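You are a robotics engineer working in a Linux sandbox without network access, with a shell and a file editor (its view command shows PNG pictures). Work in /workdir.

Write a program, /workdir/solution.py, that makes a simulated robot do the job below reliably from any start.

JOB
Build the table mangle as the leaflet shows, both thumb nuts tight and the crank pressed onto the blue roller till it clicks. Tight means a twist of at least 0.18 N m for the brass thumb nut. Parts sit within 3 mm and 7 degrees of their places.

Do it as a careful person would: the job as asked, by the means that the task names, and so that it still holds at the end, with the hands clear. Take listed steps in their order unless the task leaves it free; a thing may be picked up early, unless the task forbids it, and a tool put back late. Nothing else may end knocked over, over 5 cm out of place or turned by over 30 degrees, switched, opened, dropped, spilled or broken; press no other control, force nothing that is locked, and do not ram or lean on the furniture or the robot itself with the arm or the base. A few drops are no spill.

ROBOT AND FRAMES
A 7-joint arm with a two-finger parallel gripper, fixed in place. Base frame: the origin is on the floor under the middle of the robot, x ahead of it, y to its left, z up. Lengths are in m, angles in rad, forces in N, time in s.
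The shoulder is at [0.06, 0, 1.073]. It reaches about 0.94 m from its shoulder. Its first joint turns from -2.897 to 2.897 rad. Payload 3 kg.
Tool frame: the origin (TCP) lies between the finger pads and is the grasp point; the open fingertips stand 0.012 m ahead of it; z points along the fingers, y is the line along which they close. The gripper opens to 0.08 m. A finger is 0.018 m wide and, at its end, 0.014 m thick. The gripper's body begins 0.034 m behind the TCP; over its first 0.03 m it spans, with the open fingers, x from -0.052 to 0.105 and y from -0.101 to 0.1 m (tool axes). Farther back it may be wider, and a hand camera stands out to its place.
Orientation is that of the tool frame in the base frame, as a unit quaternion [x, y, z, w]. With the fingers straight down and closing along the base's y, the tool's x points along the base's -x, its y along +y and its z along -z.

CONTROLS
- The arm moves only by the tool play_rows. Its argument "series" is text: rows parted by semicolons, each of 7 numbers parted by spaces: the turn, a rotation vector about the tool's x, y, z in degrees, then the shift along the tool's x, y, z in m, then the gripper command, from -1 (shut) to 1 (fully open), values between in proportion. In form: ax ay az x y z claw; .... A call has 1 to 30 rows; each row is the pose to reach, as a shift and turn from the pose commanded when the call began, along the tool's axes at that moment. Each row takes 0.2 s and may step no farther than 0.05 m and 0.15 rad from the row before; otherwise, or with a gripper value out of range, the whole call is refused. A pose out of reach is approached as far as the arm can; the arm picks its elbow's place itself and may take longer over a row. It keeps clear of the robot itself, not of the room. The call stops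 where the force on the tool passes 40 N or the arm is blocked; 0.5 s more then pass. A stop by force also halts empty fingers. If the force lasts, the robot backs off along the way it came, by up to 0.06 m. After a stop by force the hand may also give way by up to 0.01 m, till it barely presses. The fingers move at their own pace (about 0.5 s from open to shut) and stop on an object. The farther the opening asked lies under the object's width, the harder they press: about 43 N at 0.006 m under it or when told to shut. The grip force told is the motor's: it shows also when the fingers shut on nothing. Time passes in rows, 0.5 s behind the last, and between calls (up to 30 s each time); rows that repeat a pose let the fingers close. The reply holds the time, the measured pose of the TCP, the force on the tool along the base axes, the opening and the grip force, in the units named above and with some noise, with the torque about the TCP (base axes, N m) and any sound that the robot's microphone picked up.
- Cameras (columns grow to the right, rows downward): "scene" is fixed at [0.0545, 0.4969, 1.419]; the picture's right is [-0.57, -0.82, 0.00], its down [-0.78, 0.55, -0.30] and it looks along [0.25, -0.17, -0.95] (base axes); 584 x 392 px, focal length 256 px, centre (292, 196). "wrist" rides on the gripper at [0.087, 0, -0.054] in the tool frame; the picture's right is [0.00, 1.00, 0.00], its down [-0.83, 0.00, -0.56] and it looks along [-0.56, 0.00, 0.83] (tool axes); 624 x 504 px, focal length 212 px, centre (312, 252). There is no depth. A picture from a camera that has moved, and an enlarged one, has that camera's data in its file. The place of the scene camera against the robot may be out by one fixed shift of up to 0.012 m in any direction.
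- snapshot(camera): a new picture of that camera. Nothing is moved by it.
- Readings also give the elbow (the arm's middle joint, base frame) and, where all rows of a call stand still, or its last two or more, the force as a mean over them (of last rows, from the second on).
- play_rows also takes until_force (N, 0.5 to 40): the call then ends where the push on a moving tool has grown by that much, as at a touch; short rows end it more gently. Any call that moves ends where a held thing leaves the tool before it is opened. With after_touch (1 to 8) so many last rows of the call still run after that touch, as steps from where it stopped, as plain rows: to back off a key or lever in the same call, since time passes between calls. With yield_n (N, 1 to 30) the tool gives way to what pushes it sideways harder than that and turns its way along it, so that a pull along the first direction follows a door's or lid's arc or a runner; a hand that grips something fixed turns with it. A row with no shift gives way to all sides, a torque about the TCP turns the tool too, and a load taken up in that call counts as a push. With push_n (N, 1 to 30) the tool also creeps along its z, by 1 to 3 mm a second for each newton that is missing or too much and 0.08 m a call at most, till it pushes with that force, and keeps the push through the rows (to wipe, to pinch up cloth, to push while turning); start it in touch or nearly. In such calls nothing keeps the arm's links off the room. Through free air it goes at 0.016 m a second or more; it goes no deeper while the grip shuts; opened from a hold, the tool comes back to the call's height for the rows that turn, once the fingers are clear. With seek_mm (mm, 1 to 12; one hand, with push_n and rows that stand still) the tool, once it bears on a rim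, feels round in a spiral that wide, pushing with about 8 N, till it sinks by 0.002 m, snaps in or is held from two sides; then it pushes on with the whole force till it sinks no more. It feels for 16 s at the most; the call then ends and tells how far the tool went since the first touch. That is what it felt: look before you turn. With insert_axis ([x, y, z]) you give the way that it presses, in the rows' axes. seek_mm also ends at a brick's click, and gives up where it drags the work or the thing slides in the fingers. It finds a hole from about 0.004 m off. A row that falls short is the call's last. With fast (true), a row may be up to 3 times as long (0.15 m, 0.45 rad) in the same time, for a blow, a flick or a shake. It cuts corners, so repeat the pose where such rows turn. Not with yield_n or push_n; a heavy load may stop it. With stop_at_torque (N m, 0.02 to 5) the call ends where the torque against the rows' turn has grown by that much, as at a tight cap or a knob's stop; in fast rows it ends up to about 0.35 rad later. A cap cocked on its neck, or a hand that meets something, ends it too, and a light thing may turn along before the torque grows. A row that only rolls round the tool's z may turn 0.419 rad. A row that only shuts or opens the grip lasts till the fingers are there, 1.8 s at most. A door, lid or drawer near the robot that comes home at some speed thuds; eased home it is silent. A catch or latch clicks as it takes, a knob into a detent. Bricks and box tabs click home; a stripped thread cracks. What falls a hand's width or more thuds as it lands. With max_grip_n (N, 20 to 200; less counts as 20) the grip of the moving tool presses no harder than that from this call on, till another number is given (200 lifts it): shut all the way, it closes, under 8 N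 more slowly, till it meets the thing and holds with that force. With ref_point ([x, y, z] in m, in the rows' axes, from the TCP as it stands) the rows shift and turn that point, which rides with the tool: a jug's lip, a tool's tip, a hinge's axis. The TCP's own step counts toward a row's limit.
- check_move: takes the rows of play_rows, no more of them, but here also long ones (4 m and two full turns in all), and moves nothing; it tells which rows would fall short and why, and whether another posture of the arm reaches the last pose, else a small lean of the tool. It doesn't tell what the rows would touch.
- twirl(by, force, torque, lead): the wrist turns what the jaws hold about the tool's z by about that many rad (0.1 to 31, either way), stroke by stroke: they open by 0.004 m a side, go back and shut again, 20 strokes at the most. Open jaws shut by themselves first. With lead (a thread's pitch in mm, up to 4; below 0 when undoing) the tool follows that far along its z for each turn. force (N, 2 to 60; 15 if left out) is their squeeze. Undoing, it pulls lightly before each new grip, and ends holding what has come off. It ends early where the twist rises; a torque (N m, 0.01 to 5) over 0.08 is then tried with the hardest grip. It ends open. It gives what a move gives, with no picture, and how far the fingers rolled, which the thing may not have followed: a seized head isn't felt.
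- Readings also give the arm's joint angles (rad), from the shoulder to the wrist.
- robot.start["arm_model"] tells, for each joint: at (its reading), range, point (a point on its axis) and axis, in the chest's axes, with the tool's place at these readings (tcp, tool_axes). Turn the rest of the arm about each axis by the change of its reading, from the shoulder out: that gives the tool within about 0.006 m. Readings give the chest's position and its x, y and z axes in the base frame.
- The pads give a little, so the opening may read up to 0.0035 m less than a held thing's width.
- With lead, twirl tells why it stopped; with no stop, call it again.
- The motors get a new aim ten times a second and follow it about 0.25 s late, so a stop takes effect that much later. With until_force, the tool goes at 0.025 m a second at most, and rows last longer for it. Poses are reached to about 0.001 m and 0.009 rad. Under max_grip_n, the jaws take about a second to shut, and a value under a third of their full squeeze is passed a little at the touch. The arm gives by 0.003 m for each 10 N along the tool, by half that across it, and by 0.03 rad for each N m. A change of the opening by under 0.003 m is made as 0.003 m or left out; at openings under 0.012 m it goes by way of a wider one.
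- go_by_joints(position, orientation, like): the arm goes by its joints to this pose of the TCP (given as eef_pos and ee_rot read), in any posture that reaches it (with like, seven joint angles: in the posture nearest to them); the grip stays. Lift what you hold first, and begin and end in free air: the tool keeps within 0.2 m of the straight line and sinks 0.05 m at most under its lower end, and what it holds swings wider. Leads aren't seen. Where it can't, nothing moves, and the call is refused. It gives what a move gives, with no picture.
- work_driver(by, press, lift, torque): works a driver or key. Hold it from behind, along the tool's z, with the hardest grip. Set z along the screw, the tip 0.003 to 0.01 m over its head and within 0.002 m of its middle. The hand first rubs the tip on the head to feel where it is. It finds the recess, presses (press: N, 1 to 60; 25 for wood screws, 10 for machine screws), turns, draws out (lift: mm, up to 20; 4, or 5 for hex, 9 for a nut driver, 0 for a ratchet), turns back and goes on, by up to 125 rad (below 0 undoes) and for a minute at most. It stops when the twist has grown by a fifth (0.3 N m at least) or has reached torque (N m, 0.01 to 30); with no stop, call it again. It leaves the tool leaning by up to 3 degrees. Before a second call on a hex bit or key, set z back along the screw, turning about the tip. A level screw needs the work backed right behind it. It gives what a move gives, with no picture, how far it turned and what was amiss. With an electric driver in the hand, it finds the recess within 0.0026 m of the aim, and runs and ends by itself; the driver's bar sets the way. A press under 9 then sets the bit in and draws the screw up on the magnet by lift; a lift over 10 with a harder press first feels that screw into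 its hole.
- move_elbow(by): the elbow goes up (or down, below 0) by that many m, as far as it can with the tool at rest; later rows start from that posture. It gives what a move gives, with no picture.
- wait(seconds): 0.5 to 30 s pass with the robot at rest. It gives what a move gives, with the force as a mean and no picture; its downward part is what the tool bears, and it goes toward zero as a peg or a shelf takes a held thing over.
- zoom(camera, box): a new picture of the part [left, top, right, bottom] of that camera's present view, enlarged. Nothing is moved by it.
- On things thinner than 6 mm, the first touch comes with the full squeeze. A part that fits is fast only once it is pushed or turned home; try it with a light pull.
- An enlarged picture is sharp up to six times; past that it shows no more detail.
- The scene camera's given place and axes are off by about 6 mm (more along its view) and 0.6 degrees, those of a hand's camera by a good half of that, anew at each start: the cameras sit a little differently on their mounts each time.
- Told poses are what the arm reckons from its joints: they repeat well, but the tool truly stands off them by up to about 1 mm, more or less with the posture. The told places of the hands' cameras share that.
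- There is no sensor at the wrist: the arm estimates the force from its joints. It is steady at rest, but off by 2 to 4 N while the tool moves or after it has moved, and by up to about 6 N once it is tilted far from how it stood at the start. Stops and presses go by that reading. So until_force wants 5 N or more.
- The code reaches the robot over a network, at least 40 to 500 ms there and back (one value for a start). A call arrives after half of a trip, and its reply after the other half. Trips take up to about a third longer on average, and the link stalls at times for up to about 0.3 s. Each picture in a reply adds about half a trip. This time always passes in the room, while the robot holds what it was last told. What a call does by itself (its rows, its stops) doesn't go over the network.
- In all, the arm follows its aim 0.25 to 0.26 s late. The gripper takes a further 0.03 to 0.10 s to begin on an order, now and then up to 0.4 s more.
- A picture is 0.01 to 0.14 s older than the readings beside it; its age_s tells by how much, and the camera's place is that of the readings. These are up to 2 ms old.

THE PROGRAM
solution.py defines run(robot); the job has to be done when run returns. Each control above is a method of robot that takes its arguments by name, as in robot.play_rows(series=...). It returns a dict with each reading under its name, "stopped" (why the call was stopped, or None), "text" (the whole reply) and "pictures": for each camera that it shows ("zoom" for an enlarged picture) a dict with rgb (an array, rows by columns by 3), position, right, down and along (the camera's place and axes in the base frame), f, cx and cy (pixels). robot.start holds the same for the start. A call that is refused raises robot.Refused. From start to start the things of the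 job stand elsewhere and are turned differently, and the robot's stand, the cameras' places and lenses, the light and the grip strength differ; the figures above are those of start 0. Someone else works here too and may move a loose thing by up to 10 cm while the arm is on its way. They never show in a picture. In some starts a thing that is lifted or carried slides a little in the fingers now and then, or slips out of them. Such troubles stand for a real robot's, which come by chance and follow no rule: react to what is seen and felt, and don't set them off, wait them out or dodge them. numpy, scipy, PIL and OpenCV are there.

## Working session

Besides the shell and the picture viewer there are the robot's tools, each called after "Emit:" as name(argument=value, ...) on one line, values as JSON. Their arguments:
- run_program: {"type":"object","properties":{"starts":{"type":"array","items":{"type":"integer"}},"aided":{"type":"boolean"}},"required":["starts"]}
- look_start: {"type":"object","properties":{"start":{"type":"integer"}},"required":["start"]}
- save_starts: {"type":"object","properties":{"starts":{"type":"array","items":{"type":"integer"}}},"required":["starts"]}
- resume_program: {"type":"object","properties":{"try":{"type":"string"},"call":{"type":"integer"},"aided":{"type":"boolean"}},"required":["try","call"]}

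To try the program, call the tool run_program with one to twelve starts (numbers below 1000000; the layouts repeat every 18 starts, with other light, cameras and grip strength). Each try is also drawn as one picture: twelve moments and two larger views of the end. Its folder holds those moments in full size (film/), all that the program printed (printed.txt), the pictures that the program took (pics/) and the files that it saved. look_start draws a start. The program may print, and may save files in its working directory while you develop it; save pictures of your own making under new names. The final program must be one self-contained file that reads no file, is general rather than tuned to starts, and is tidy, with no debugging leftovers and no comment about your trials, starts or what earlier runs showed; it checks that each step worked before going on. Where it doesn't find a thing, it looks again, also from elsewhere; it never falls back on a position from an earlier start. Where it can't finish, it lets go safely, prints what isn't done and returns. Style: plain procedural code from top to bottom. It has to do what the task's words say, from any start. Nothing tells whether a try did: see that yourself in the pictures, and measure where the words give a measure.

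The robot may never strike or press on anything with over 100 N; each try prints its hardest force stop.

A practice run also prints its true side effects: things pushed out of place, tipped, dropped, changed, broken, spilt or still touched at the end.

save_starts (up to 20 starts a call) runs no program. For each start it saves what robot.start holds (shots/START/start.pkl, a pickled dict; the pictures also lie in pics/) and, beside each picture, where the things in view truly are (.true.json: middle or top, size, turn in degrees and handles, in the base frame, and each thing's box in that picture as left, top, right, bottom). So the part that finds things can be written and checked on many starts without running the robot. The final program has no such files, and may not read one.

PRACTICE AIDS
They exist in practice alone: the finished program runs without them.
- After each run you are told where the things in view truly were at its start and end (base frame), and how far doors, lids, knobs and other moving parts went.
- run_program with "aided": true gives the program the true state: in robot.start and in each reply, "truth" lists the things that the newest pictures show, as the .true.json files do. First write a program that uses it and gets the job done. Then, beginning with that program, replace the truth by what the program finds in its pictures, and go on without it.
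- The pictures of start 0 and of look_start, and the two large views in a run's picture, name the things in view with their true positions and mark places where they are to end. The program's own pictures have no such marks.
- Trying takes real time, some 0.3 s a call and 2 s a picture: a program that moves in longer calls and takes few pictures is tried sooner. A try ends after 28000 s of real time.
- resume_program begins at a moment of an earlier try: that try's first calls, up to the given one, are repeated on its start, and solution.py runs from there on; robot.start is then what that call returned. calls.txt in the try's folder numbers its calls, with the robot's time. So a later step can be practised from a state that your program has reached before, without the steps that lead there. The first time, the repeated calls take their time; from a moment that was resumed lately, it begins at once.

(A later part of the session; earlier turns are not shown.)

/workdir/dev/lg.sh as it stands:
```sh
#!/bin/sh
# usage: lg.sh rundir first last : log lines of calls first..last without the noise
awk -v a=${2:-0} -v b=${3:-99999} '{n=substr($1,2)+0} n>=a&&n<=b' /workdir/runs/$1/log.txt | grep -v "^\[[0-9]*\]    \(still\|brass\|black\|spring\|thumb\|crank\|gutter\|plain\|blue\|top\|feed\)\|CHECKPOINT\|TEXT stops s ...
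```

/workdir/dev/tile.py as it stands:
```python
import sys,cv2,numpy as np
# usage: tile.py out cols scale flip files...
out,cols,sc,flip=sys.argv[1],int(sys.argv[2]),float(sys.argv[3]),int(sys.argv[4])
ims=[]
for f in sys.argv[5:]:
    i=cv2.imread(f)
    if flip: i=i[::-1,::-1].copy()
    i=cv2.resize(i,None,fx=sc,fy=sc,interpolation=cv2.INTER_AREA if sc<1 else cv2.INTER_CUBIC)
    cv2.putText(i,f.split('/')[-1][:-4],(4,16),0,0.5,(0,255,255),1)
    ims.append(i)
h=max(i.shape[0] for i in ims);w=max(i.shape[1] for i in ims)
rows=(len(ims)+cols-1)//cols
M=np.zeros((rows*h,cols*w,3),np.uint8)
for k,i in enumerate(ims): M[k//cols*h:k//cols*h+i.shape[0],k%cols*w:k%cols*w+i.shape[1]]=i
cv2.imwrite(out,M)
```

```bash
cd /workdir; grep -n "=====\|TROUBLE\|END" runs/051_start138/log.txt | tail -16; n=$(grep "===== 11" runs/051_start138/log.txt | tr -d '[]' | cut -d' ' -f1); sh dev/lg.sh 051_start138 $n $((n+190)) 170 | grep -v "elbow" | head -90
```

```text
179:[238] ===== 5 black bearing
198:[272] ===== 6 black bearing
230:[325] ===== 7 spring
249:[357] ===== 8 spring
268:[388] ===== 9 top bar
289:[426] ===== 10 thumb nut
312:[468] ===== 11 thumb nut
327:[485] TROUBLE the thumb nut has slipped out of the fingers
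605:[665] TROUBLE the thumb nut could not be laid handy
658:[699] TROUBLE the thumb nut is no longer where it was
929:[872] TROUBLE the thumb nut could not be laid handy
1199:[1043] TROUBLE the thumb nut is no longer where it was
1470:[1217] TROUBLE the thumb nut could not be laid handy
1605:[1302] TROUBLE the thumb nut is no longer where it was
1883:[1481] TROUBLE the thumb nut is no longer where it was
1885:[1482] END ['the thumb nut could not be fitted', 'still to be fitted: thumb nut, crank, feed shelf'] cpu 1747 t 3859.8
[468] SITS thumb nut 0.98 [ 0.5 -0.1  0.1] 0.2 truth [0.3 0.  0. ] T0 frame [-0.4 -0.1  0.1]
[468] ===== 11 thumb nut
[473] match thumb nut 0.82 [-423. -174.    3.] lean 89 truth thumb nut T90 [ 1.1 -0.5  0.2]
[477] match feed shelf 0.93 [-271. -266.   27.] lean 0 truth feed shelf T0 [ 0.5 -0.2 -0.9]
[477] grip thumb nut [ 0.  0. 10.] [0.26 0.97 0.  ] tilt 15 39
[479] hover fit 0.78 [-0.1  0.  -0.2 -0.5 -0.   0.2]
[481] feel 30.0 left -0.2 F [-2.4  2.3  1.4] None [-0.4  1.3 -0.2  0.4  0.  -0.3]
[482] gripped w 23.2 of 25.0 F [-0.2  1.7 -0.5] [ 0.9  1.3  0.  -0.   0.1 -0.3]
[483] swung 0.65/0.65 [-0.4  0.  -0.2  0.1  0.  -0.1]
[483] in hand 0.65/0.66 w 23.2 [-0.4  0.  -0.2  0.1  0.  -0.1] [-1.   0.   0.1  0.6 -0.4 -0.3]
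[484] put down thumb nut [-348.93  -63.76   17.57] tilt -34 lean 40
[485]    TEXT stopped in row 5: the held thing left the tool; the commanded pose is now the measured one
[485] TROUBLE the thumb nut has slipped out of the fingers
[491] frame in survey 0.80 [-0.2 -0.2 -1.1  0.  -0.   0.2]
[491] survey, large done; missing ['thumb nut']
[491] spot [-389. -275.    8.] len 52 area 1825 [] ['thumb nut']
[496] match None 0.50 [-389. -275.    8.] None truth feed shelf T0 [-89.   76.6 -19.7]
[496] spot [-420. -145.   -1.] len 34 area 876 [] ['thumb nut']
[500] match None 0.50 [-420. -145.   -1.] None truth thumb nut T180 [ 4.5 -0.8  0.3]
[500] spot [-380. -285.   -1.] len 33 area 382 [] ['thumb nut']
[504] match None 0.50 [-380. -285.   -1.] None truth feed shelf T0 [-89.8  63.2 -28.7]
[504] spot [-179.   57.    8.] len 24 area 268 [] ['thumb nut']
[508] match None 0.50 [-179.   57.    8.] None truth brass bearing T0 [-15.   95.5 -28.7]
[508] spot [-188. -274.    8.] len 25 area 135 [] ['thumb nut']
[512] match None 0.50 [-188. -274.    8.] None truth feed shelf T0 [ 53.8 -65.  -19.7]
[516] match None 0.50 [-235. -254.    7.] None truth feed shelf T0 [ 34.4 -17.1 -21. ]
[516] match thumb nut 0.53 [-228. -295.   13.] lean 56 truth feed shelf T0 [ 10.7 -50.8 -15.2]
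[516] match None 0.50 [-259. -254.    7.] None truth feed shelf T0 [ 17.4  -0.2 -21. ]
[516] match thumb nut 0.56 [-262. -291.    3.] lean 52 truth feed shelf T0 [-10.8 -24.6 -25. ]
[516] match None 0.50 [-283. -254.    7.] None truth feed shelf T0 [  0.3  16.6 -21. ]
[516] match thumb nut 0.50 [-280. -302.   19.] lean 52 truth feed shelf T0 [-31.2 -20.2  -9.1]
[516] match None 0.50 [-307. -254.    7.] None truth feed shelf T0 [-16.8  33.5 -21. ]
[516] match None 0.50 [-307. -278.    7.] None truth feed shelf T0 [-33.7  16.4 -20.8]
[516] survey done; missing []
[520] match thumb nut 0.51 [-245. -289.    4.] lean 114 truth feed shelf T0 [  2.4 -34.9 -23.3]
[524] match None 0.50 [-262. -291.    3.] None truth feed shelf T0 [-10.8 -24.6 -25. ]
[530] frame in survey 0.83 [-0.4 -0.3 -0.2 -0.  -0.  -0.2]
[530] survey, large done; missing ['thumb nut']
[530] spot [-417. -148.   -1.] len 31 area 794 [] ['thumb nut']
[535] match None 0.50 [-417. -148.   -1.] None truth thumb nut T180 [ 4.5 -4.6  0.3]
[540] match None 0.50 [-235. -254.    7.] None truth feed shelf T0 [ 34.4 -17.1 -21. ]
[540] match thumb nut 0.51 [-231. -298.   17.] lean 57 truth feed shelf T0 [  6.9 -51.2 -11. ]
[540] match None 0.50 [-259. -254.    7.] None truth feed shelf T0 [ 17.4  -0.2 -21. ]
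[540] match thumb nut 0.57 [-270. -292.    3.] lean 53 truth feed shelf T0 [-16.7 -19.7 -24.3]
[540] match None 0.50 [-283. -254.    7.] None truth feed shelf T0 [  0.3  16.6 -21. ]
[540] match thumb nut 0.55 [-274. -292.    5.] lean 52 truth feed shelf T0 [-19.6 -17.2 -23.1]
[540] match None 0.50 [-307. -254.    7.] None truth feed shelf T0 [-16.8  33.5 -21. ]
[540] match thumb nut 0.52 [-309. -294.    6.] lean 52 truth feed shelf T0 [-45.9   6.5 -21.4]
[540] survey done; missing []
[544] match None 0.50 [-270. -292.    3.] None truth feed shelf T0 [-16.7 -19.7 -24.3]
[548] match None 0.50 [-270. -292.    3.] None truth feed shelf T0 [-16.7 -19.7 -24.3]
[554] frame in survey 0.77 [-0.3  0.1 -1.   0.   0.  -0.1]
[554] survey, large done; missing ['thumb nut']
[554] spot [-394. -278.    8.] len 43 area 1071 [] ['thumb nut']
[559] match None 0.50 [-394. -278.    8.] None truth feed shelf T0 [-94.3  77.9 -19.7]
[559] spot [-421. -146.   -1.] len 32 area 864 [] ['thumb nut']
[563] match None 0.50 [-421. -146.   -1.] None truth thumb nut T180 [ 3.5 -0.9  0.3]
[567] match None 0.50 [-235. -254.    7.] None truth feed shelf T0 [ 34.4 -17.1 -21. ]
[567] match thumb nut 0.54 [-231. -293.    6.] lean 52 truth feed shelf T0 [  9.7 -48.  -21.2]
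[567] match None 0.50 [-259. -254.    7.] None truth feed shelf T0 [ 17.4  -0.2 -21. ]
[567] match thumb nut 0.56 [-256. -296.   10.] lean 51 truth feed shelf T0 [ -9.8 -31.7 -18. ]
[567] match None 0.50 [-283. -254.    7.] None truth feed shelf T0 [  0.3  16.6 -21. ]
[567] match thumb nut 0.58 [-279. -293.    6.] lean 53 truth feed shelf T0 [-24.1 -13.7 -21.5]
[567] match None 0.50 [-307. -254.    7.] None truth feed shelf T0 [-16.8  33.5 -21. ]
[567] match thumb nut 0.56 [-303. -292.    9.] lean 122 truth feed shelf T0 [-40.2   3.7 -18.3]
[567] survey done; missing []
[571] match None 0.50 [-279. -293.    6.] None truth feed shelf T0 [-24.1 -13.7 -21.5]
[575] match None 0.50 [-279. -293.    6.] None truth feed shelf T0 [-24.1 -13.7 -21.5]
[581] frame in survey 0.76 [-0.   0.  -1.  -0.  -0.   0.1]
[581] survey, large done; missing ['thumb nut']
[581] spot [-389. -278.    8.] len 43 area 1434 [] ['thumb nut']
[587] match None 0.50 [-389. -278.    8.] None truth feed shelf T0 [-91.   74.5 -19.7]
[587] spot [-423. -147.   -1.] len 36 area 932 [] ['thumb nut']
[591] match None 0.50 [-423. -147.   -1.] None truth thumb nut T180 [1.3 0.2 0.3]
[591] spot [-182. -277.    8.] len 33 area 501 [] ['thumb nut']
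[595] match None 0.50 [-182. -277.    8.] None truth feed shelf T0 [ 56.4 -71.1 -19.7]
[595] spot [-179.   57.    8.] len 24 area 244 [] ['thumb nut']
[599] match None 0.50 [-179.   57.    8.] None truth brass bearing T0 [-14.7  95.7 -28.7]
[603] match None 0.50 [-235. -254.    7.] None truth feed shelf T0 [ 34.4 -17.1 -21. ]
[603] match thumb nut 0.54 [-231. -293.    6.] lean 51 truth feed shelf T0 [  9.8 -47.7 -21.5]
[603] match None 0.50 [-259. -254.    7.] None truth feed shelf T0 [ 17.4  -0.2 -21. ]
[603] match thumb nut 0.57 [-265. -292.    6.] lean 52 truth feed shelf T0 [-13.5 -23.6 -22.1]
[603] match None 0.50 [-283. -254.    7.] None truth feed shelf T0 [  0.3  16.6 -21. ]
[603] match thumb nut 0.52 [-278. -293.    6.] lean 49 truth feed shelf T0 [-23.2 -14.8 -22.1]
[603] match None 0.50 [-307. -254.    7.] None truth feed shelf T0 [-16.8  33.5 -21. ]
[603] match thumb nut 0.53 [-308. -297.   11.] lean 51 truth feed shelf T0 [-47.1   3.7 -16.6]
[603] survey done; missing []
[607] match None 0.50 [-265. -292.    6.] None truth feed shelf T0 [-13.5 -23.6 -22.1]
[611] match thumb nut 0.52 [-240. -287.    9.] lean 115 truth feed shelf T0 [  7.6 -37.3 -18.9]
[617] frame in survey 0.78 [-0.3 -0.2 -0.7  0.  -0.  -0.1]
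```

```bash
cd /workdir; R=runs/051_start138; python dev/tile.py dev/t.png 3 0.7 0 $R/close500_0.png $R/close500_1.png $R/close535_0.png $R/close591_0.png $R/close591_1.png $R/close516_0.png; grep "^\[500\]\|^\[535\]\|^\[591\]" $R/log.txt | cut -c1-140; ls $R/cp*.pkl | head -30; cat dev/sp_data.py | head -40
```

```text
[500]    thumb nut False e0.36 c1.00 lean 6 True
[500]    thumb nut True e0.80 c1.00 lean 0 False
[500] match None 0.50 [-420. -145.   -1.] None truth thumb nut T180 [ 4.5 -0.8  0.3]
[500] spot [-380. -285.   -1.] len 33 area 382 [] ['thumb nut']
[535]    thumb nut False e0.29 c1.00 lean 0 True
[535]    thumb nut True e0.84 c1.00 lean 0 False
[535] match None 0.50 [-417. -148.   -1.] None truth thumb nut T180 [ 4.5 -4.6  0.3]
[591]    thumb nut False e0.83 c1.00 lean 0 False
[591]    thumb nut True e0.85 c1.00 lean 0 False
[591] match None 0.50 [-423. -147.   -1.] None truth thumb nut T180 [1.3 0.2 0.3]
[591] spot [-182. -277.    8.] len 33 area 501 [] ['thumb nut']
runs/051_start138/cp012.pkl
runs/051_start138/cp019.pkl
runs/051_start138/cp048.pkl
runs/051_start138/cp060.pkl
runs/051_start138/cp1001.pkl
runs/051_start138/cp1005.pkl
runs/051_start138/cp1009.pkl
runs/051_start138/cp1015.pkl
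runs/051_start138/cp1021.pkl
runs/051_start138/cp1025.pkl
runs/051_start138/cp1029.pkl
runs/051_start138/cp1033.pkl
runs/051_start138/cp1037.pkl
runs/051_start138/cp1041.pkl
runs/051_start138/cp1043.pkl
runs/051_start138/cp1049.pkl
runs/051_start138/cp1054.pkl
runs/051_start138/cp1058.pkl
runs/051_start138/cp1062.pkl
runs/051_start138/cp1066.pkl
runs/051_start138/cp1072.pkl
runs/051_start138/cp1078.pkl
runs/051_start138/cp1082.pkl
runs/051_start138/cp1086.pkl
runs/051_start138/cp109.pkl
runs/051_start138/cp1090.pkl
runs/051_start138/cp1094.pkl
runs/051_start138/cp1100.pkl
runs/051_start138/cp1105.pkl
runs/051_start138/cp1109.pkl
exec(open('/workdir/dev/off.py').read())
import re
def cases(pattern, runs='runs/0[23][0-9]_*'):
    out=[]
    for d in sorted(glob.glob('/workdir/'+runs)):
        if not os.path.exists(d+'/log.txt') or not os.path.exists(d+'/replies.txt'): continue
        cps=sorted((int(re.search(r'cp(\d+)',f).group(1)),f) for f in glob.glob(d+'/cp*.pkl'))
        zs=[int(l.split()[0]) for l in open(d+'/replies.txt') if len(l.split())>1 and l.split()[1]=='zoom']
        files=sorted(glob.glob(d+'/pics/*zoom*.png'),key=lambda f:int(os.path.basename(f).split('_')[0]))
        if len(files)!=len(zs): continue
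        seen=set()
        for l in open(d+'/log.txt'):
            m=re.match(r'\[(\d+)\] match (.*?) (\d\.\d\d) \[(.*?)\] .*truth (.*) T(\d+) \[(.*?)\]',l)
            if not m or not re.search(pattern,l): continue
            c=int(m.group(1))
            if c in seen or c not in zs: continue
            seen.add(c); k=zs.index(c); cp=[f for n,f in cps if n<=c and n>12] 
            if not cp: continue
            out.append(SimpleNamespace(run=os.path.basename(d),call=c,got=m.group(2),score=float(m.group(3)),p=np.array(m.group(4).split(),float),true=m.group(5),tilt=int(m.group(6)),delta=np.array(m.group(7).split(),float),cp=cp[-1],pics=[files[k-1][:-4],files[k][:-4]]))
    return out
def enter(c):
    state.board=None; state.held=None; state.grey=None; state.opening=80
    restore(c.cp)
    if state.board is None: state.board=state.frame
    if not isinstance(state.leaflet,list): state.leaflet=[]
    c.spot=apply(state.board,c.p*MM); c.truth=c.spot-c.delta*MM
    state.loose=[p for p in state.loose if np.linalg.norm(centre_of(p)-c.truth)>0.015 or c.true=='feed shelf']
    views=[load(f,80) for f in c.pics]
    if state.grey is None:
        later=[pickle.load(open(f,'rb')).get('grey') for f in glob.glob(os.path.dirname(c.cp)+'/cp*.pkl')]
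        state.grey=next(g for g in later if g is not None)
    return views
```

View /workdir/dev/t.png

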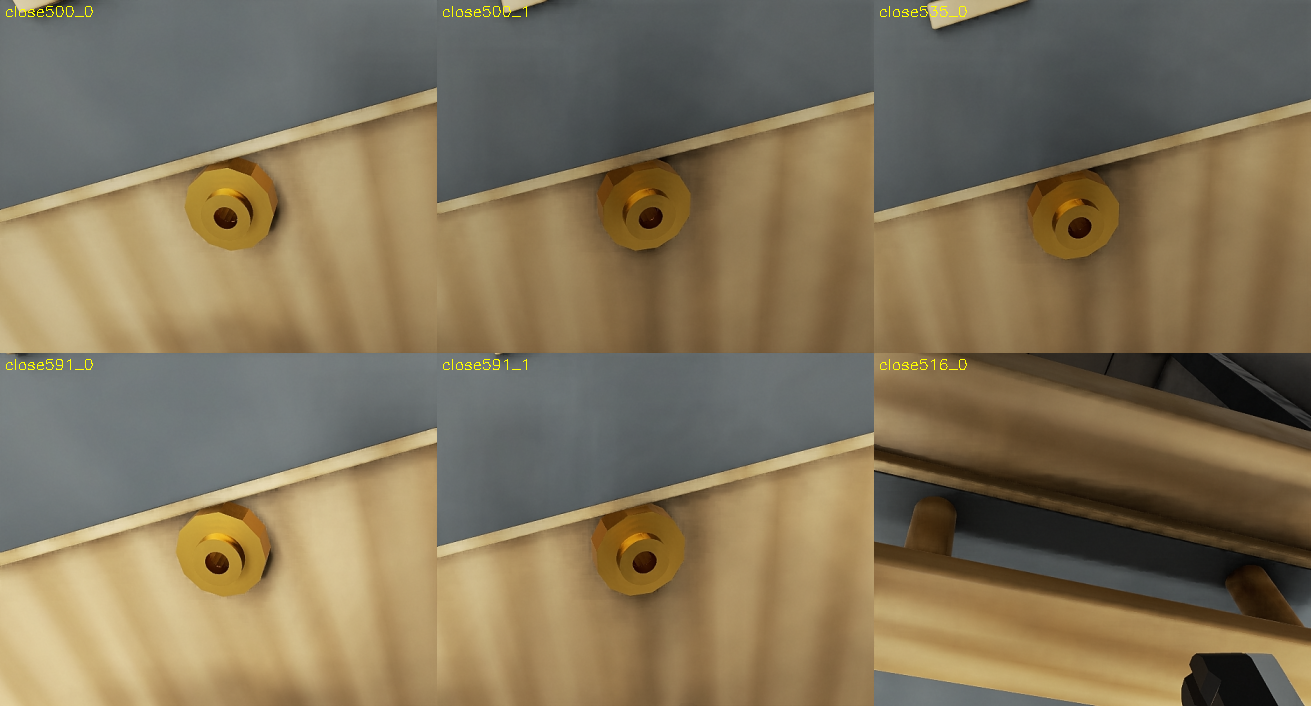

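```bash
cd /workdir; grep -h "match .*truth thumb nut T1[2-8][0-9]" runs/0[345]*/log.txt | cut -c1-130 | awk '{k=$3 $4 $5; if(k!="None0.50[-420." ) print}' | sort -u -k3,6 | head -20; cat dev/reg.py; cat dev/reg2.py; nproc
```

```text
[1229] match None 0.50 [-416. -148.   -1.] None truth thumb nut T180 [ 5.1 -5.4  0.3]
[796] match None 0.50 [-416. -153.   -1.] None truth thumb nut T180 [ 1.8 -8.7  0.3]
[535] match None 0.50 [-417. -148.   -1.] None truth thumb nut T180 [ 4.5 -4.6  0.3]
[622] match None 0.50 [-418. -148.   -1.] None truth thumb nut T180 [ 4.1 -4.2  0.3]
[710] match None 0.50 [-418. -149.   -1.] None truth thumb nut T180 [ 3.1 -5.   0.3]
[883] match None 0.50 [-418. -150.   -1.] None truth thumb nut T180 [ 2.8 -5.1  0.3]
[1345] match None 0.50 [-419. -147.   -1.] None truth thumb nut T180 [ 4.  -2.7  0.3]
[1431] match None 0.50 [-419. -149.   -1.] None truth thumb nut T180 [ 2.5 -4.4  0.3]
[1196] match None 0.50 [-421. -145.   -1.] None truth thumb nut T180 [3.9 0.  0.3]
[563] match None 0.50 [-421. -146.   -1.] None truth thumb nut T180 [ 3.5 -0.9  0.3]
[681] match None 0.50 [-422. -146.   -1.] None truth thumb nut T180 [2.5 0.  0.3]
[765] match None 0.50 [-422. -147.   -1.] None truth thumb nut T180 [ 1.5 -0.4  0.3]
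[1463] match None 0.50 [-423. -144.   -1.] None truth thumb nut T180 [3.7 2.5 0.3]
[1373] match None 0.50 [-423. -145.   -1.] None truth thumb nut T180 [2.7 1.2 0.3]
[1284] match None 0.50 [-423. -146.   -1.] None truth thumb nut T180 [2.1 0.8 0.3]
[591] match None 0.50 [-423. -147.   -1.] None truth thumb nut T180 [1.3 0.2 0.3]
[1109] match None 0.50 [-423. -148.   -1.] None truth thumb nut T180 [ 0.7 -0.1  0.3]
[852] match None 0.50 [-424. -147.   -1.] None truth thumb nut T180 [1.1 0.8 0.3]
exec(open('/workdir/dev/sp_data.py').read())
def log(*a): LOG.append(' '.join(map(str,a)))
import random, collections
print({n:len(s['filling']) for n,s in SHAPES.items()})
cs=[c for c in cases('match','runs/03[567]_start*') if c.got==c.true]
random.seed(1); random.shuffle(cs); by=collections.defaultdict(list)
for c in cs: by[c.true].append(c)
half=int(sys.argv[1]); N=int(sys.argv[2])
for n in sorted(by)[half::2]:
    out=[]
    for c in by[n][:N]:
        views=enter(c); LOG=[]; state.surveys=1
        state.loose=[p for p in state.loose if not(p.name==n and np.linalg.norm(centre_of(p)-c.spot)<.03)]
        m,s=best_match([n],c.spot,views)
        out.append('%.2f>%.2f'%(c.score,s)+('' if m and np.linalg.norm(centre_of(m)-c.spot)<.002 else '!%s/%d'%(c.run,c.call)))
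    print(n,*out,flush=True)
exec(open('/workdir/dev/sp_data.py').read())
def log(*a): LOG.append(' '.join(map(str,a)))
import random, collections
cs=[c for c in cases('match','runs/03[3-7]_start*') if c.true in ('brass bearing','black bearing','thumb nut') and c.tilt>10 and np.linalg.norm(c.delta[:2])<14 and (c.got in(c.true,'None'))]
half=int(sys.argv[1]); print(len(cs)); bad=0; t=time.time()
for c in cs[half::2]:
    n=c.true; views=enter(c); LOG=[]; state.surveys=1
    state.loose=[p for p in state.loose if not(p.name==n and np.linalg.norm(centre_of(p)-c.truth)<.03)]
    m,s=best_match([n],c.spot+[.003,-.003,0],views)
    if not m or np.linalg.norm(centre_of(m)-c.truth)>.002 or abs(lean_of(n,m.T)-c.tilt)>4 or s<c.score-.1:
        bad+=1; print(c.run,c.call,n,c.tilt,'was',c.score,'now %.2f'%s,m and (centre_of(m)-c.truth)/MM,LOG,flush=True)
print('bad',bad,'of',len(cs[half::2]),'%.0fs'%(time.time()-t))
2
```

```bash
cd /workdir; for s in 136 139 140 142; do echo "=== $s"; grep -n "TROUBLE" runs/051_start$s/log.txt | cut -c1-120; done; sh dev/lg.sh 051_start136 0 2000 160 | awk '/===== 5/{on=1} /===== 7/{exit} on' | grep -v "elbow\|swung" | head -80
```

```text
=== 136
243:[357] TROUBLE the black bearing did not go in
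283:[408] TROUBLE the black bearing did not go in
506:[781] TROUBLE the crank did not go in
=== 139
67:[67] TROUBLE the gutter has slipped out of the fingers
193:[256] TROUBLE the hand has no room to put the black bearing in as it holds it
197:[258] TROUBLE the hand has no room to put the black bearing in as it holds it
233:[315] TROUBLE the black bearing has slipped out of the fingers
=== 140
161:[165] TROUBLE the brass bearing has slipped out of the fingers
210:[221] TROUBLE the hand has no room to put the plain roller in as it holds it
214:[223] TROUBLE the hand has no room to put the plain roller in as it holds it
=== 142
120:[144] TROUBLE the jaws did not close on the part as they should
421:[573] TROUBLE it found no way there; nothing moved
425:[575] TROUBLE the hand has no room to put the thumb nut in as it holds it
[238] ===== 5 black bearing
[242] SITS blue roller 0.91 [ 0.6 -0.5 -1. ] 0.2 truth [ 0.2 -1.  -0. ] T90 frame [-1.5  0.2  0. ]
[246] match black bearing 0.97 [-188. -102.   12.] lean 0 truth black bearing T0 [-0.9 -1.  -0.9]
[250] match feed shelf 0.85 [-260. -223.   26.] lean 0 truth feed shelf T0 [-0.3 -1.2 -2.5]
[250] grip black bearing [ 0.  0. 29.] [1. 0. 0.] tilt -10 23
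[252] hover fit 0.98 [ 2.2 -0.8 -0.4 -0.1  0.1 -0. ]
[254] feel 30.0 left -0.0 F [-1.8 -1.1  1.3] STOP [ 0.6  0.2 -0.  -0.1  0.   0.2]
[256] gripped w 7.8 of 9.0 F [-1.4 -1.4 -0.3] [ 0.4 -0.4  1.6 -0.   0.1  0.2]
[257] in hand 0.61/0.94 w 7.8 [-1.  -0.2  0.1  0.3  0.   1.9] [-2.5  0.2 -1.5 -0.7 -1.3  0.7]
[258] seat room 2.9
[261] in hand 0.91/0.91 w 7.8 [-0. -0.  0. -0.  0. -0.] [-0.1 -0.   0.2  0.   0.5 -0.1]
[262] frame here 0.92 [-0.1 -0.6 -0.1  0.  -0.   0. ]
[267] feel 50.6 left 2.8 F [-0.1  4.3 -0.1] STOP [ 0.1  0.7  2.8 -0.   0.   0. ]
[268] feel 2.8 left 2.7 F [-0.4  2.9  4.3] None [0.1 0.7 2.7 0.1 0.1 0.1]
[274] SITS black bearing 0.93 [ 0.7  0.6 -0.7] 3.8 truth [ 0.1 -0.1  0. ] T4 frame [ 0.3 -1.   0. ]
[274] ===== 6 black bearing
[278] SITS blue roller 0.92 [ 1.3 -0.5 -0.9] 0.1 truth [ 1.6 -1.  -0. ] T90 frame [ 1.1 -0.4 -0.1]
[282] match black bearing 0.94 [-320. -306.    3.] lean 90 truth black bearing T90 [ 2.7 -1.8 -1.3]
[286] match feed shelf 0.96 [-259. -222.   27.] lean 0 truth feed shelf T0 [ 1.8 -1.6 -2.4]
[286] grip black bearing [0 0 7] [0. 1. 0.] tilt -15 41.8
[288] hover fit 0.95 [-2.3 -0.3 -0.7 -0.6  0.1  0.3]
[290] feel 30.0 left -0.3 F [-2.4 -0.6 -0.4] None [ 0.3 -0.5 -0.3 -0.  -0.2 -0.1]
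[291] gripped w 28.1 of 27.8 F [-2.4 -0.6 -0.5] [-0.2 -0.5 -0.1 -0.1 -0.1 -0.1]
[292] in hand 0.43/0.95 w 28.1 [-0.9  0.4  1.  -0.3  0.  -1.5] [-1.9  0.1 -1.7 -0.5 -0.3 -0.1]
[293] put down black bearing [ -45.83 -235.73   14.79] tilt 52 lean 24
[295] feel 20.0 left 1.3 F [-1.8 -2.   3.9] None [-0.1 -0.4  1.3  0.  -0.1 -0.1]
[301] match black bearing 0.95 [ -45. -238.   12.] lean 0 truth black bearing T0 [ 0.3 -2.6 -1.1]
[305] match feed shelf 0.93 [-259. -222.   27.] lean 0 truth feed shelf T0 [ 1.1 -1.9 -2.3]
[305] grip black bearing [ 0.  0. 29.] [1. 0. 0.] tilt 10 23
[307] hover fit 0.97 [ 0.6 -0.5  0.4 -0.   0.2 -0.1]
[309] feel 30.0 left -0.1 F [-2.2 -0.6  0. ] None [ 0.4 -0.4 -0.1  0.1 -0.   0.2]
[310] gripped w 7.8 of 9.0 F [-2.3 -0.7 -0.1] [-0.1 -0.7 -0.4  0.  -0.1 -0.1]
[311] in hand 0.62/0.90 w 7.8 [-1.4  0.1  0.1 -0.  -0.1 -0.3] [-2.7  0.  -1.3 -0.1 -1.  -0.2]
[312] seat room 2.9
[315] in hand 0.91/0.91 w 7.8 [-0. -0. -0. -0.  0. -0.] [-0.3 -0.1  0.3  0.   0.4  0. ]
[316] frame here 0.88 [-0.2 -1.2  0.3  0.  -0.1 -0. ]
[320] feel 50.2 left 24.1 F [-2.3 -0.1  0.6] STOP [-0.1  0.2 24.1 -0.2  0.1  0.1]
[322] feel 24.1 left 24.1 F [-1.3  0.2  1.2] STOP [-0.   0.2 24.1 -0.2  0.1  0.1]
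[326] feel 29.1 left 24.1 F [-1.5  0.8  0.5] STOP [-0.   0.1 24.1 -0.2  0.1  0.1]
[328] feel 24.1 left 24.1 F [-1.9  0.3  0.7] STOP [ 0.   0.2 24.1 -0.2  0.1  0.1]
[332] feel 29.1 left 23.7 F [-1.3  0.   0. ] STOP [-0.3  0.9 23.7 -0.2  0.1  0.1]
[334] feel 23.7 left 24.0 F [-2.  -0.5  1. ] STOP [ 0.2  0.4 24.   0.1  0.3  0.1]
[338] feel 29.0 left 24.5 F [-2.1 -0.4  2.1] STOP [ 0.1  0.1 24.5 -0.   0.2  0.1]
[339] feel 24.5 left 24.4 F [-2.3 -0.8  1.4] STOP [ 0.1  0.2 24.4  0.1  0.3  0.1]
[343] feel 29.4 left 23.9 F [-2.6 -0.6  0.4] STOP [ 0.4  0.5 23.9  0.1  0.3  0.1]
[345] feel 23.9 left 23.9 F [-2.9 -0.4  1.1] STOP [ 0.8  0.4 23.9  0.1  0.3  0.1]
[349] feel 28.9 left 24.2 F [-5.2  1.   0.8] STOP [-0.6 -0.  24.2 -0.   0.2  0.1]
[351] feel 24.2 left 24.1 F [-4.9  1.   1. ] STOP [-0.5  0.  24.1  0.   0.3  0.1]
[355] feel 29.1 left 24.0 F [-5.2 -1.9  0.8] STOP [ 0.3 -0.9 24.  -0.7 -0.2  0.1]
[356] feel 24.0 left 24.2 F [-7.2 -1.7  2.1] STOP [ 0.3 -0.8 24.2 -0.4 -0.2 -0.2]
[357] TROUBLE the black bearing did not go in
[360] whole frame 0.85 [ 0.3 -0.5  0.4  0.1 -0.   0.1]
[360] seat room 2.8
[362] in hand 0.82/0.91 w 7.8 [1.4 0.2 0.3 0.  3.1 0.2] [ 1.7  0.2  0.6 -0.5  5.   1.6]
[362] seat room 1.7
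[364] in hand 0.88/0.91 w 7.8 [-0.   0.1 -0.  -0.   0.   0.1] [-0.2  0.1  0.3 -0.7  0.8  1. ]
[365] frame here 0.87 [ 0.1 -1.1  0.2  0.  -0.1 -0. ]
[369] feel 52.4 left 24.5 F [-2.  -0.4  1.4] STOP [-0.1  0.  24.5  0.   0.   0.1]
[370] feel 24.5 left 24.5 F [-2.  -0.5  0.3] STOP [-0.1  0.2 24.5  0.   0.   0.1]
[374] feel 29.5 left 24.5 F [-1.7 -0.6  0.9] STOP [-0.3  0.6 24.5  0.   0.   0.1]
[375] feel 24.5 left 24.5 F [-1.7 -0.7  0.2] STOP [-0.1  1.1 24.5  0.   0.   0.1]
[379] feel 29.5 left 24.4 F [-2.7  0.4  0.4] STOP [-0.5  0.7 24.4 -0.   0.2  0.1]
[381] feel 24.4 left 24.4 F [-3.1  0.8  0.9] STOP [-0.4  0.3 24.4 -0.1  0.1  0.1]
[385] feel 29.4 left 24.6 F [-2.4 -0.7  0.5] STOP [ 0.2  0.4 24.6 -0.1 -0.   0.1]
[387] feel 24.6 left 24.7 F [-2.5  0.2  0.3] STOP [ 0.   0.3 24.7 -0.   0.2  0.1]
[391] feel 29.7 left 24.4 F [-2.  -0.9  0.6] STOP [ 0.7  0.2 24.4  0.   0.   0.1]
[393] feel 24.4 left 24.3 F [-2.7 -0.4  0.7] STOP [ 0.6  0.5 24.3  0.   0.   0.1]
[397] feel 29.3 left 24.4 F [-5.2  0.7  0.2] STOP [-0.5  0.5 24.4 -0.1  0.2  0.1]
[399] feel 24.4 left 24.4 F [-5.5  0.5  2. ] STOP [-0.4  0.6 24.4 -0.1  0.1  0.1]
[403] feel 27.7 left 23.2 F [-0.1  1.8 -2.6] STOP [-0.5  1.7 23.2  0.1 -0.   0.1]
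[405] feel 23.2 left 13.6 F [-2.2 -0.9 -0.4] STOP [-0.1  2.1 13.6  0.3  0.2  0.1]
[407] feel 13.6 left 13.4 F [-2.3 -0.9  3.7] STOP [-0.2  1.9 13.4  0.5  0.3  0.1]
[408] TROUBLE the black bearing did not go in
[409] put down black bearing [  37.99 -152.48   27.5 ] tilt 8 lean 0
[411] feel 20.0 left 1.5 F [-3.4 -1.2  3.9] None [-1.   0.7  1.5  0.2 -0.1 -0.1]
[415] whole frame 0.79 [ 0.5 -0.8  0.1  0.  -0.   0.1]
[419] SITS blue roller 0.95 [ 4.2 -0.3 -0.8] 0.3 truth [ 3.7 -0.3 -0. ] T90 frame [-0.2 -0.7 -0.4]
[423] SITS blue roller 0.93 [ 3.5 -0.5 -0.9] 0.1 truth [ 3.7 -0.3 -0. ] T90 frame [ 1.4 -0.1 -0.3]
[423] CENTRE blue roller [ 3.55 -0.45 -0.95]
[427] feel 30.0 left 1.0 F [-2.  -0.2  0. ] None [ 0.2  0.2  1.   0.2  0.2 -0.2]
```

```bash
cd /workdir; sh dev/lg.sh 051_start136 735 830 150 | grep -v "elbow\|swung" | head -48; echo; sh dev/lg.sh 051_start142 132 146 150| grep -v "elbow\|swung"; echo; sh dev/lg.sh 051_start142 545 600 190 | grep -v "elbow\|swung"
```

```text
[736] in hand 0.79/0.80 w 17.5 [ 0.  0.  0. -0.  0. -0.] [-0.   0.   0.1 -0.1  0.2 -0. ]
[737] frame shifted 0.47
[737] frame here 0.80 [-1.6 -0.9 -1.5 -0.  -0.   0. ]
[743] feel 45.0 left 0.1 F [-0.6 -0.2 -0.3] None [ 0.1 -0.   0.1  0.1  0.3 -0. ]
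[744] frame here 0.60 [-1.5 -1.  -1.1 -0.1 -0.   0. ]
[747] feel 29.4 left 12.3 F [ 0.3 -1.2  0.8] STOP [12.3  0.  -0.1  0.3  0.   0.4]
[749] feel 12.3 left 10.7 F [ 0.5 -3.2  0.5] STOP [10.7  0.3 -0.1  0.1 -0.1  0.2]
[750] feel 10.7 left 10.7 F [ 1.  -2.8  0.4] STOP [10.7 -0.3  0.2  0.1 -0.2  0.2]
[754] feel 15.7 left 10.4 F [ 1.1 -2.5  0.1] STOP [10.4 -0.1 -0.6  0.1 -0.2  0.3]
[755] feel 10.4 left 10.2 F [ 1.8 -1.7 -0.8] STOP [10.2 -1.  -0.3  0.3 -0.3  0.3]
[759] feel 15.2 left 9.8 F [-0.6 -2.5 -0.1] STOP [ 9.8 -0.2 -0.6  0.1 -0.1  0.3]
[760] feel 9.8 left 9.7 F [-0.4 -1.7 -0.8] STOP [ 9.7 -0.7 -0.9  0.2 -0.1  0.3]
[764] feel 14.7 left 9.3 F [-1.2 -1.6 -1.6] STOP [ 9.3  0.4 -0.3  0.1  0.   0.3]
[765] feel 9.3 left 9.3 F [-1.1 -1.2 -1.1] STOP [ 9.3 -0.2 -0.1  0.2 -0.2  0.3]
[769] feel 14.3 left 9.2 F [-0.1 -1.6 -0.8] STOP [ 9.2 -0.4 -0.2  0.2 -0.2  0.2]
[770] feel 9.2 left 8.6 F [ 0.7 -2.2  0.1] STOP [ 8.6 -0.7 -0.4  0.3  0.1  0.3]
[774] feel 13.6 left 8.1 F [ 2.  -2.5  0.3] STOP [ 8.1 -0.7 -0.2  0.1 -0.1  0.3]
[775] feel 8.1 left 8.4 F [ 1.7 -1.7 -0.9] STOP [ 8.4 -1.  -0.3  0.1 -0.1  0. ]
[779] feel 13.4 left 7.0 F [ 0.5 -2.6 -0.8] STOP [ 7.  -0.4 -0.4  0.1 -0.5  0.5]
[780] feel 7.0 left 7.1 F [ 0.8 -2.6 -0.2] STOP [ 7.1 -0.9 -0.5  0.1 -0.3  0.5]
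[781] TROUBLE the crank did not go in
[784] whole frame 0.86 [ 0.2 -1.5  0.5  0.1  0.  -0.1]
[784] seat room 11.7
[786] in hand 0.37/0.77 w 17.5 [ 0.1  0.   1.4 -0.1  1.4  0.1] [ 4.1  0.2  1.5  2.3 -0.7 -0.2]
[786] seat room 11.8
[788] in hand 0.76/0.79 w 17.5 [ 0.  0.  0.  0. -0. -0.] [-0.2  0.1  0.2  0.3 -0.4 -0.1]
[789] frame shifted 0.42
[789] frame here 0.81 [-0.1 -0.9 -1.5 -0.  -0.   0. ]
[795] feel 45.0 left 0.5 F [-1.3 -0.6 -0.4] None [ 0.5  0.7  0.7 -0.   0.2 -0.2]
[796] frame here 0.64 [ 0.5 -0.9 -0.8 -0.1 -0.   0. ]
[799] feel 28.9 left 10.0 F [-0.6 -1.2  0.1] STOP [10.   0.4 -0.1  0.   0.2 -0.2]
[800] feel 10.0 left 0.4 F [-1.  -1.1  0.4] None [ 0.4  0.4  0.8  0.   0.2 -0.2]
[801] press [169.14  57.18  92.84] [ 0.17 -1.41  0.4 ] 
[802] press [168.    57.87  92.94] [ 0.94 -1.33  0.9 ] 
[803] press [167.01  57.57  92.84] [ 1.29 -1.25  0.6 ] 
[804] press [166.31  57.41  92.84] [ 1.86 -1.38  0.5 ] 
[805]    TEXT heard: snap
[805] press [165.24  58.03  93.34] [ 1.53 -2.59  1.6 ]  snap
[813] SITS crank 0.31 [ 0.7  0.5 -1.2] 4.6 truth [  1.7 -24.7 -28. ] T90 frame [ 0.9 -1.5  0.4]
[817] SITS crank 0.51 [ 1.3 -1.7 -0.3] 0.4 truth [  1.7 -24.7 -28. ] T90 frame [ 0.2 -0.4 -0.2]
[817] ===== 13 feed shelf
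[821] match feed shelf 0.92 [-259. -222.   27.] lean 0 truth feed shelf T0 [ 1.1 -1.9 -2.3]
[821] grip feed shelf [65. -0. 29.] [-0.91  0.42  0.  ] tilt 62 30
[823] hover fit 0.55 [ 1.1  2.   3.1  0.6 -0.2  0.5]
[825] feel 30.0 left -0.7 F [-2.1 -1.1 -0.4] None [ 0.4  0.1 -0.9 -0.1 -0.1 -0.2]
[826] gripped w 14.4 of 16.0 F [-3.8  0.3 -0.1] [ 0.1  0.1 -0.5 -0.1 -0.   0. ]
[827] in hand 0.55/0.95 w 14.4 [-1.   0.2 -0.9 -0.7 -0.2  0.7] [-2.  -0.1  1.1 -0.3  1.9  0.4]
[828] seat room 11.9

[134] match brass bearing 0.92 [-166. -294.    4.] lean 27 truth brass bearing T27 [ 0.1 -0.4  1.2]
[138] match feed shelf 0.93 [-284. -229.   27.] lean 0 truth feed shelf T0 [ 0.4 -0.3 -0.8]
[138] grip brass bearing [0 0 7] [1. 0. 0.] tilt 0 37
[140] hover fit 0.90 [ 0.3  0.4 -0.5 -0.1  0.2 -0.3]
[142] feel 30.0 left -0.2 F [0.5 0.3 1.8] None [-0.5  0.1 -0.2  0.2  0.   0.2]
[143] gripped w 25.7 of 23.0 F [ 0.3 -0.3  2.5] [-0.3  0.2 -0.3 -0.3 -0.   0.2]
[144] TROUBLE the jaws did not close on the part as they should

[550] SITS thumb nut 0.93 [-0.7 -0.5  0.4] 0.5 truth [ 0.3  0.1 -0. ] T0 frame [ 0.3 -0.2  0.4]
[550] ===== 11 thumb nut
[551] DETOUR [-1.99 -0.56  2.77  1.58  0.22  1.04 -0.32] [-69.81  58.67 237.39] [-444.62 -126.74   89.32] 30
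[558] match thumb nut 0.82 [-426. -173.    4.] lean 89 truth thumb nut T90 [0.  0.7 0.6]
[563] match feed shelf 0.94 [-284. -229.   28.] lean 0 truth feed shelf T0 [ 0.3 -0.2 -0.7]
[563] grip thumb nut [ 0.  0. 10.] [-0.26  0.97  0.  ] tilt 15 39
[565] hover fit 0.76 [-0.  -0.1 -0.1 -0.1 -0.2 -0.2]
[567] feel 30.0 left -0.5 F [ 1.9 -0.7  1.4] None [ 0.3 -0.3 -0.5 -0.3  0.1 -0. ]
[568] gripped w 23.4 of 25.0 F [ 1.9 -0.6  1.5] [-0.  -0.6 -0.5 -0.1  0.2 -0. ]
[569] in hand 0.61/0.66 w 23.4 [ 0.1 -0.1  0.  -0.   0.1 -0.2] [-0.  -0.1  0.1 -0.5  0.1 -0.2]
[570] put down thumb nut [-350.07  -59.87   14.05] tilt -32 lean 42
[571] DETOUR [-1.19 -0.79  2.7   1.78  0.21  0.85 -0.79] [-427.98 -172.27   44.05] [-350.07  -59.87   34.05] 19.48949080406554
[572] DETOUR [-0.76 -0.26  2.13  2.55  0.47  0.51 -0.33] [-249.28 -238.31  130.07] [-350.07  -59.87   34.05] 19.48949080406554
[573] TROUBLE it found no way there; nothing moved
[575] whole frame 0.76 [-0.2 -0.6  0.4  0.  -0.   0.2]
[575] seat room -1.0
[575] TROUBLE the hand has no room to put the thumb nut in as it holds it
[575] put down thumb nut [   9.86 -150.     14.05] tilt -32 lean 42
[579] feel 20.0 left 1.3 F [ 0.8 -0.7  3.6] None [ 0.3  0.3  1.3  0.1  0.1 -0.2]
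[583] whole frame 0.78 [-0.2 -0.4  0.5  0.1 -0.   0.2]
[587] match thumb nut 0.96 [  17. -152.    9.] lean 0 truth thumb nut T0 [-0.3 -0.2  0.6]
[591] match feed shelf 0.83 [-284. -229.   27.] lean 0 truth feed shelf T0 [-0.1 -0.2 -1. ]
[591] grip thumb nut [ 0.  0. 10.] [0.26 0.97 0.  ] tilt 0 39
[594] hover fit 0.96 [-0.   0.2 -0.2 -0.  -0.1 -0.6]
[596] feel 30.0 left 0.3 F [ 1.7 -1.8  1.5] None [ 0.2 -0.   0.3  0.1 -0.  -0. ]
[597] gripped w 25.1 of 25.0 F [ 1.7 -1.9  1.5] [ 0.1 -0.2  0.4  0.  -0.1 -0. ]
[598] in hand 0.92/0.92 w 25.1 [ 0.3 -0.   0.1  0.   0.  -0. ] [ 0.4 -0.   0.1  0.1  0.1 -0. ]
[599] seat room 12.0
```

```bash
cd /workdir; sh dev/lg.sh 051_start140 200 245 150 | grep -v "elbow\|swung"; echo; sh dev/lg.sh 051_start139 240 262 150| grep -v "elbow\|swung"; echo; grep -B4 -A2 "passed its" runs/051_start145/log.txt | cut -c1-170
```

```text
[205] SITS brass bearing 0.90 [ 0.2 -0.1  0.1] 1.3 truth [-0.2 -0.7 -0.9] T0 frame [-0.1  0.2 -0.4]
[205] ===== 3 plain roller
[209] match plain roller 0.90 [315.  13.  19.] lean 0 truth plain roller T90 [-0.3 -0.2 -0.2]
[209] grip plain roller [31  0  0] [0. 1. 0.] tilt -8 52
[212] hover fit 0.89 [-0.1 -0.   0.3  0.2  0.2 -0. ]
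[214] feel 30.0 left 0.4 F [-0.8  0.4  0.8] None [-0.2  0.3  0.4  0.  -0.2 -0. ]
[215] gripped w 37.4 of 38.0 F [-0.8  0.8  0.8] [ 0.1  0.5  0.6 -0.1 -0.1 -0. ]
[216] in hand 0.89/0.89 w 37.4 [ 0.1 -0.   0.1  0.  -0.   0.1] [ 0.1 -0.   0.2  0.  -0.   0. ]
[217] seat room 6.8
[221] in hand 0.27/0.85 w 37.4 [ 0.3 -0.   1.6 -0.   3.  -0. ] [ 0.8 -0.1  4.7 -0.   7.5  0. ]
[221] seat room -1.0
[221] TROUBLE the hand has no room to put the plain roller in as it holds it
[223] whole frame 0.82 [-0.  -0.1  0.2 -0.   0.   0. ]
[223] seat room -1.0
[223] TROUBLE the hand has no room to put the plain roller in as it holds it
[223] put down plain roller [  40.26 -188.5    20.81] tilt -16 lean 0
[223] DETOUR [ 2.09  0.28 -1.15  2.05  0.3   1.   -0.01] [  0. -15. 290.] [  40.26 -188.5    40.81] 20.00506333245361
[224] DETOUR [ 1.55  0.15 -0.54  2.57  0.18  0.45  1.44] [  29.1  -131.24  130.01] [  40.26 -188.5    40.81] 20.00506333245361
[227] feel 20.0 left 0.4 F [ 0.1  0.8 -2. ] None [-0.1  0.6  0.4 -0.1 -0.1 -0.2]
[231] whole frame 0.81 [-0.  -0.  -0.2 -0.   0.   0. ]
[235] match plain roller 0.88 [  10. -179.   19.] lean 0 truth plain roller T90 [ 0.   0.2 -0.3]
[239] match feed shelf 0.93 [-132. -259.   27.] lean 0 truth feed shelf T0 [ 0.8 -0.8 -1. ]
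[239] grip plain roller [31  0  0] [0. 1. 0.] tilt -8 52
[241] hover fit 0.89 [ 0.3 -0.1  0.5 -0.2 -0.1  0. ]
[243] feel 30.0 left 0.1 F [ 0.  -0.8  1.3] None [-0.4  0.7  0.1 -0.   0.  -0.2]
[244] gripped w 37.4 of 38.0 F [ 0.5 -0.3  1.3] [ 0.2  0.8  0.2 -0.1  0.1 -0.2]
[245] in hand 0.89/0.90 w 37.4 [-0.6  0.2  0.2 -0.1 -0.1 -0.5] [-0.6  0.2  0.3 -0.  -0.1 -0.5]

[243] match black bearing 0.95 [-119. -183.   12.] lean 0 truth black bearing T0 [0.5 0.1 0.2]
[247] match feed shelf 0.89 [-337. -222.   27.] lean 0 truth feed shelf T0 [ 0.7  0.1 -0.8]
[247] grip black bearing [ 0.  0. 29.] [1. 0. 0.] tilt -10 23
[249] hover fit 0.97 [-0.6 -0.1  0.4  0.   0.3  0. ]
[251] feel 30.0 left -0.7 F [ 0.  -0.2  0.6] None [ 0.2  0.2 -0.7 -0.2 -0.2  0.1]
[252] gripped w 7.7 of 9.0 F [ 0.1 -0.3  0.5] [ 0.3 -0.1 -0.6 -0.2  0.  -0. ]
[253] in hand 0.87/0.87 w 7.7 [ 0.4 -0.2 -0.1  0.2 -0.1  0.1] [ 0.1 -0.2 -0.3  0.3 -1.6  0.2]
[254] seat room 2.9
[256] in hand 0.91/0.83 w 7.8 [  0.    0.3   0.   -1.9  -0.  -11.5] [-3.9 -0.9  2.5  1.4 -1.6 -2.8]
[256] seat room -0.1
[256] TROUBLE the hand has no room to put the black bearing in as it holds it
[258] whole frame 0.76 [-0.2 -0.2  0.5 -0.  -0.   0. ]
[258] seat room -0.1
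[258] TROUBLE the hand has no room to put the black bearing in as it holds it
[258] put down black bearing [  10.35 -149.33   28.14] tilt -10 lean 0
[260] feel 20.0 left 0.4 F [0.8 0.8 2.2] STOP [ 0.4  0.2  0.4 -0.  -0.   0. ]

[542]    feed shelf False e0.81 c1.00 lean 0 True
[542] match feed shelf 0.81 [-196. -235.   27.] lean 0 truth feed shelf T0 [-0.7 -0.2 -0.5]
[542] grip crank [1 0 0] [0. 1. 0.] tilt 16 36
[544] hover fit 0.79 [-0.1  0.2 -0.3  0.2  0.6 -0.3]
[546]    TEXT stopped in row 8: the force on the tool passed its limit at 40 N (the readings are from after the stop); the commanded pose is now the measured one
[546] feel 30.0 left -0.2 F [-0.8 -0.1  1.5] stopped in row 8: the force on the tool  [-0.7  0.3 -0.2 -0.   0.   0. ]
[548] gripped w 20.7 of 22.0 F [-0.9 -0.1  1.1] [-0.3  0.7  0.5  0.   0.   0. ]
```

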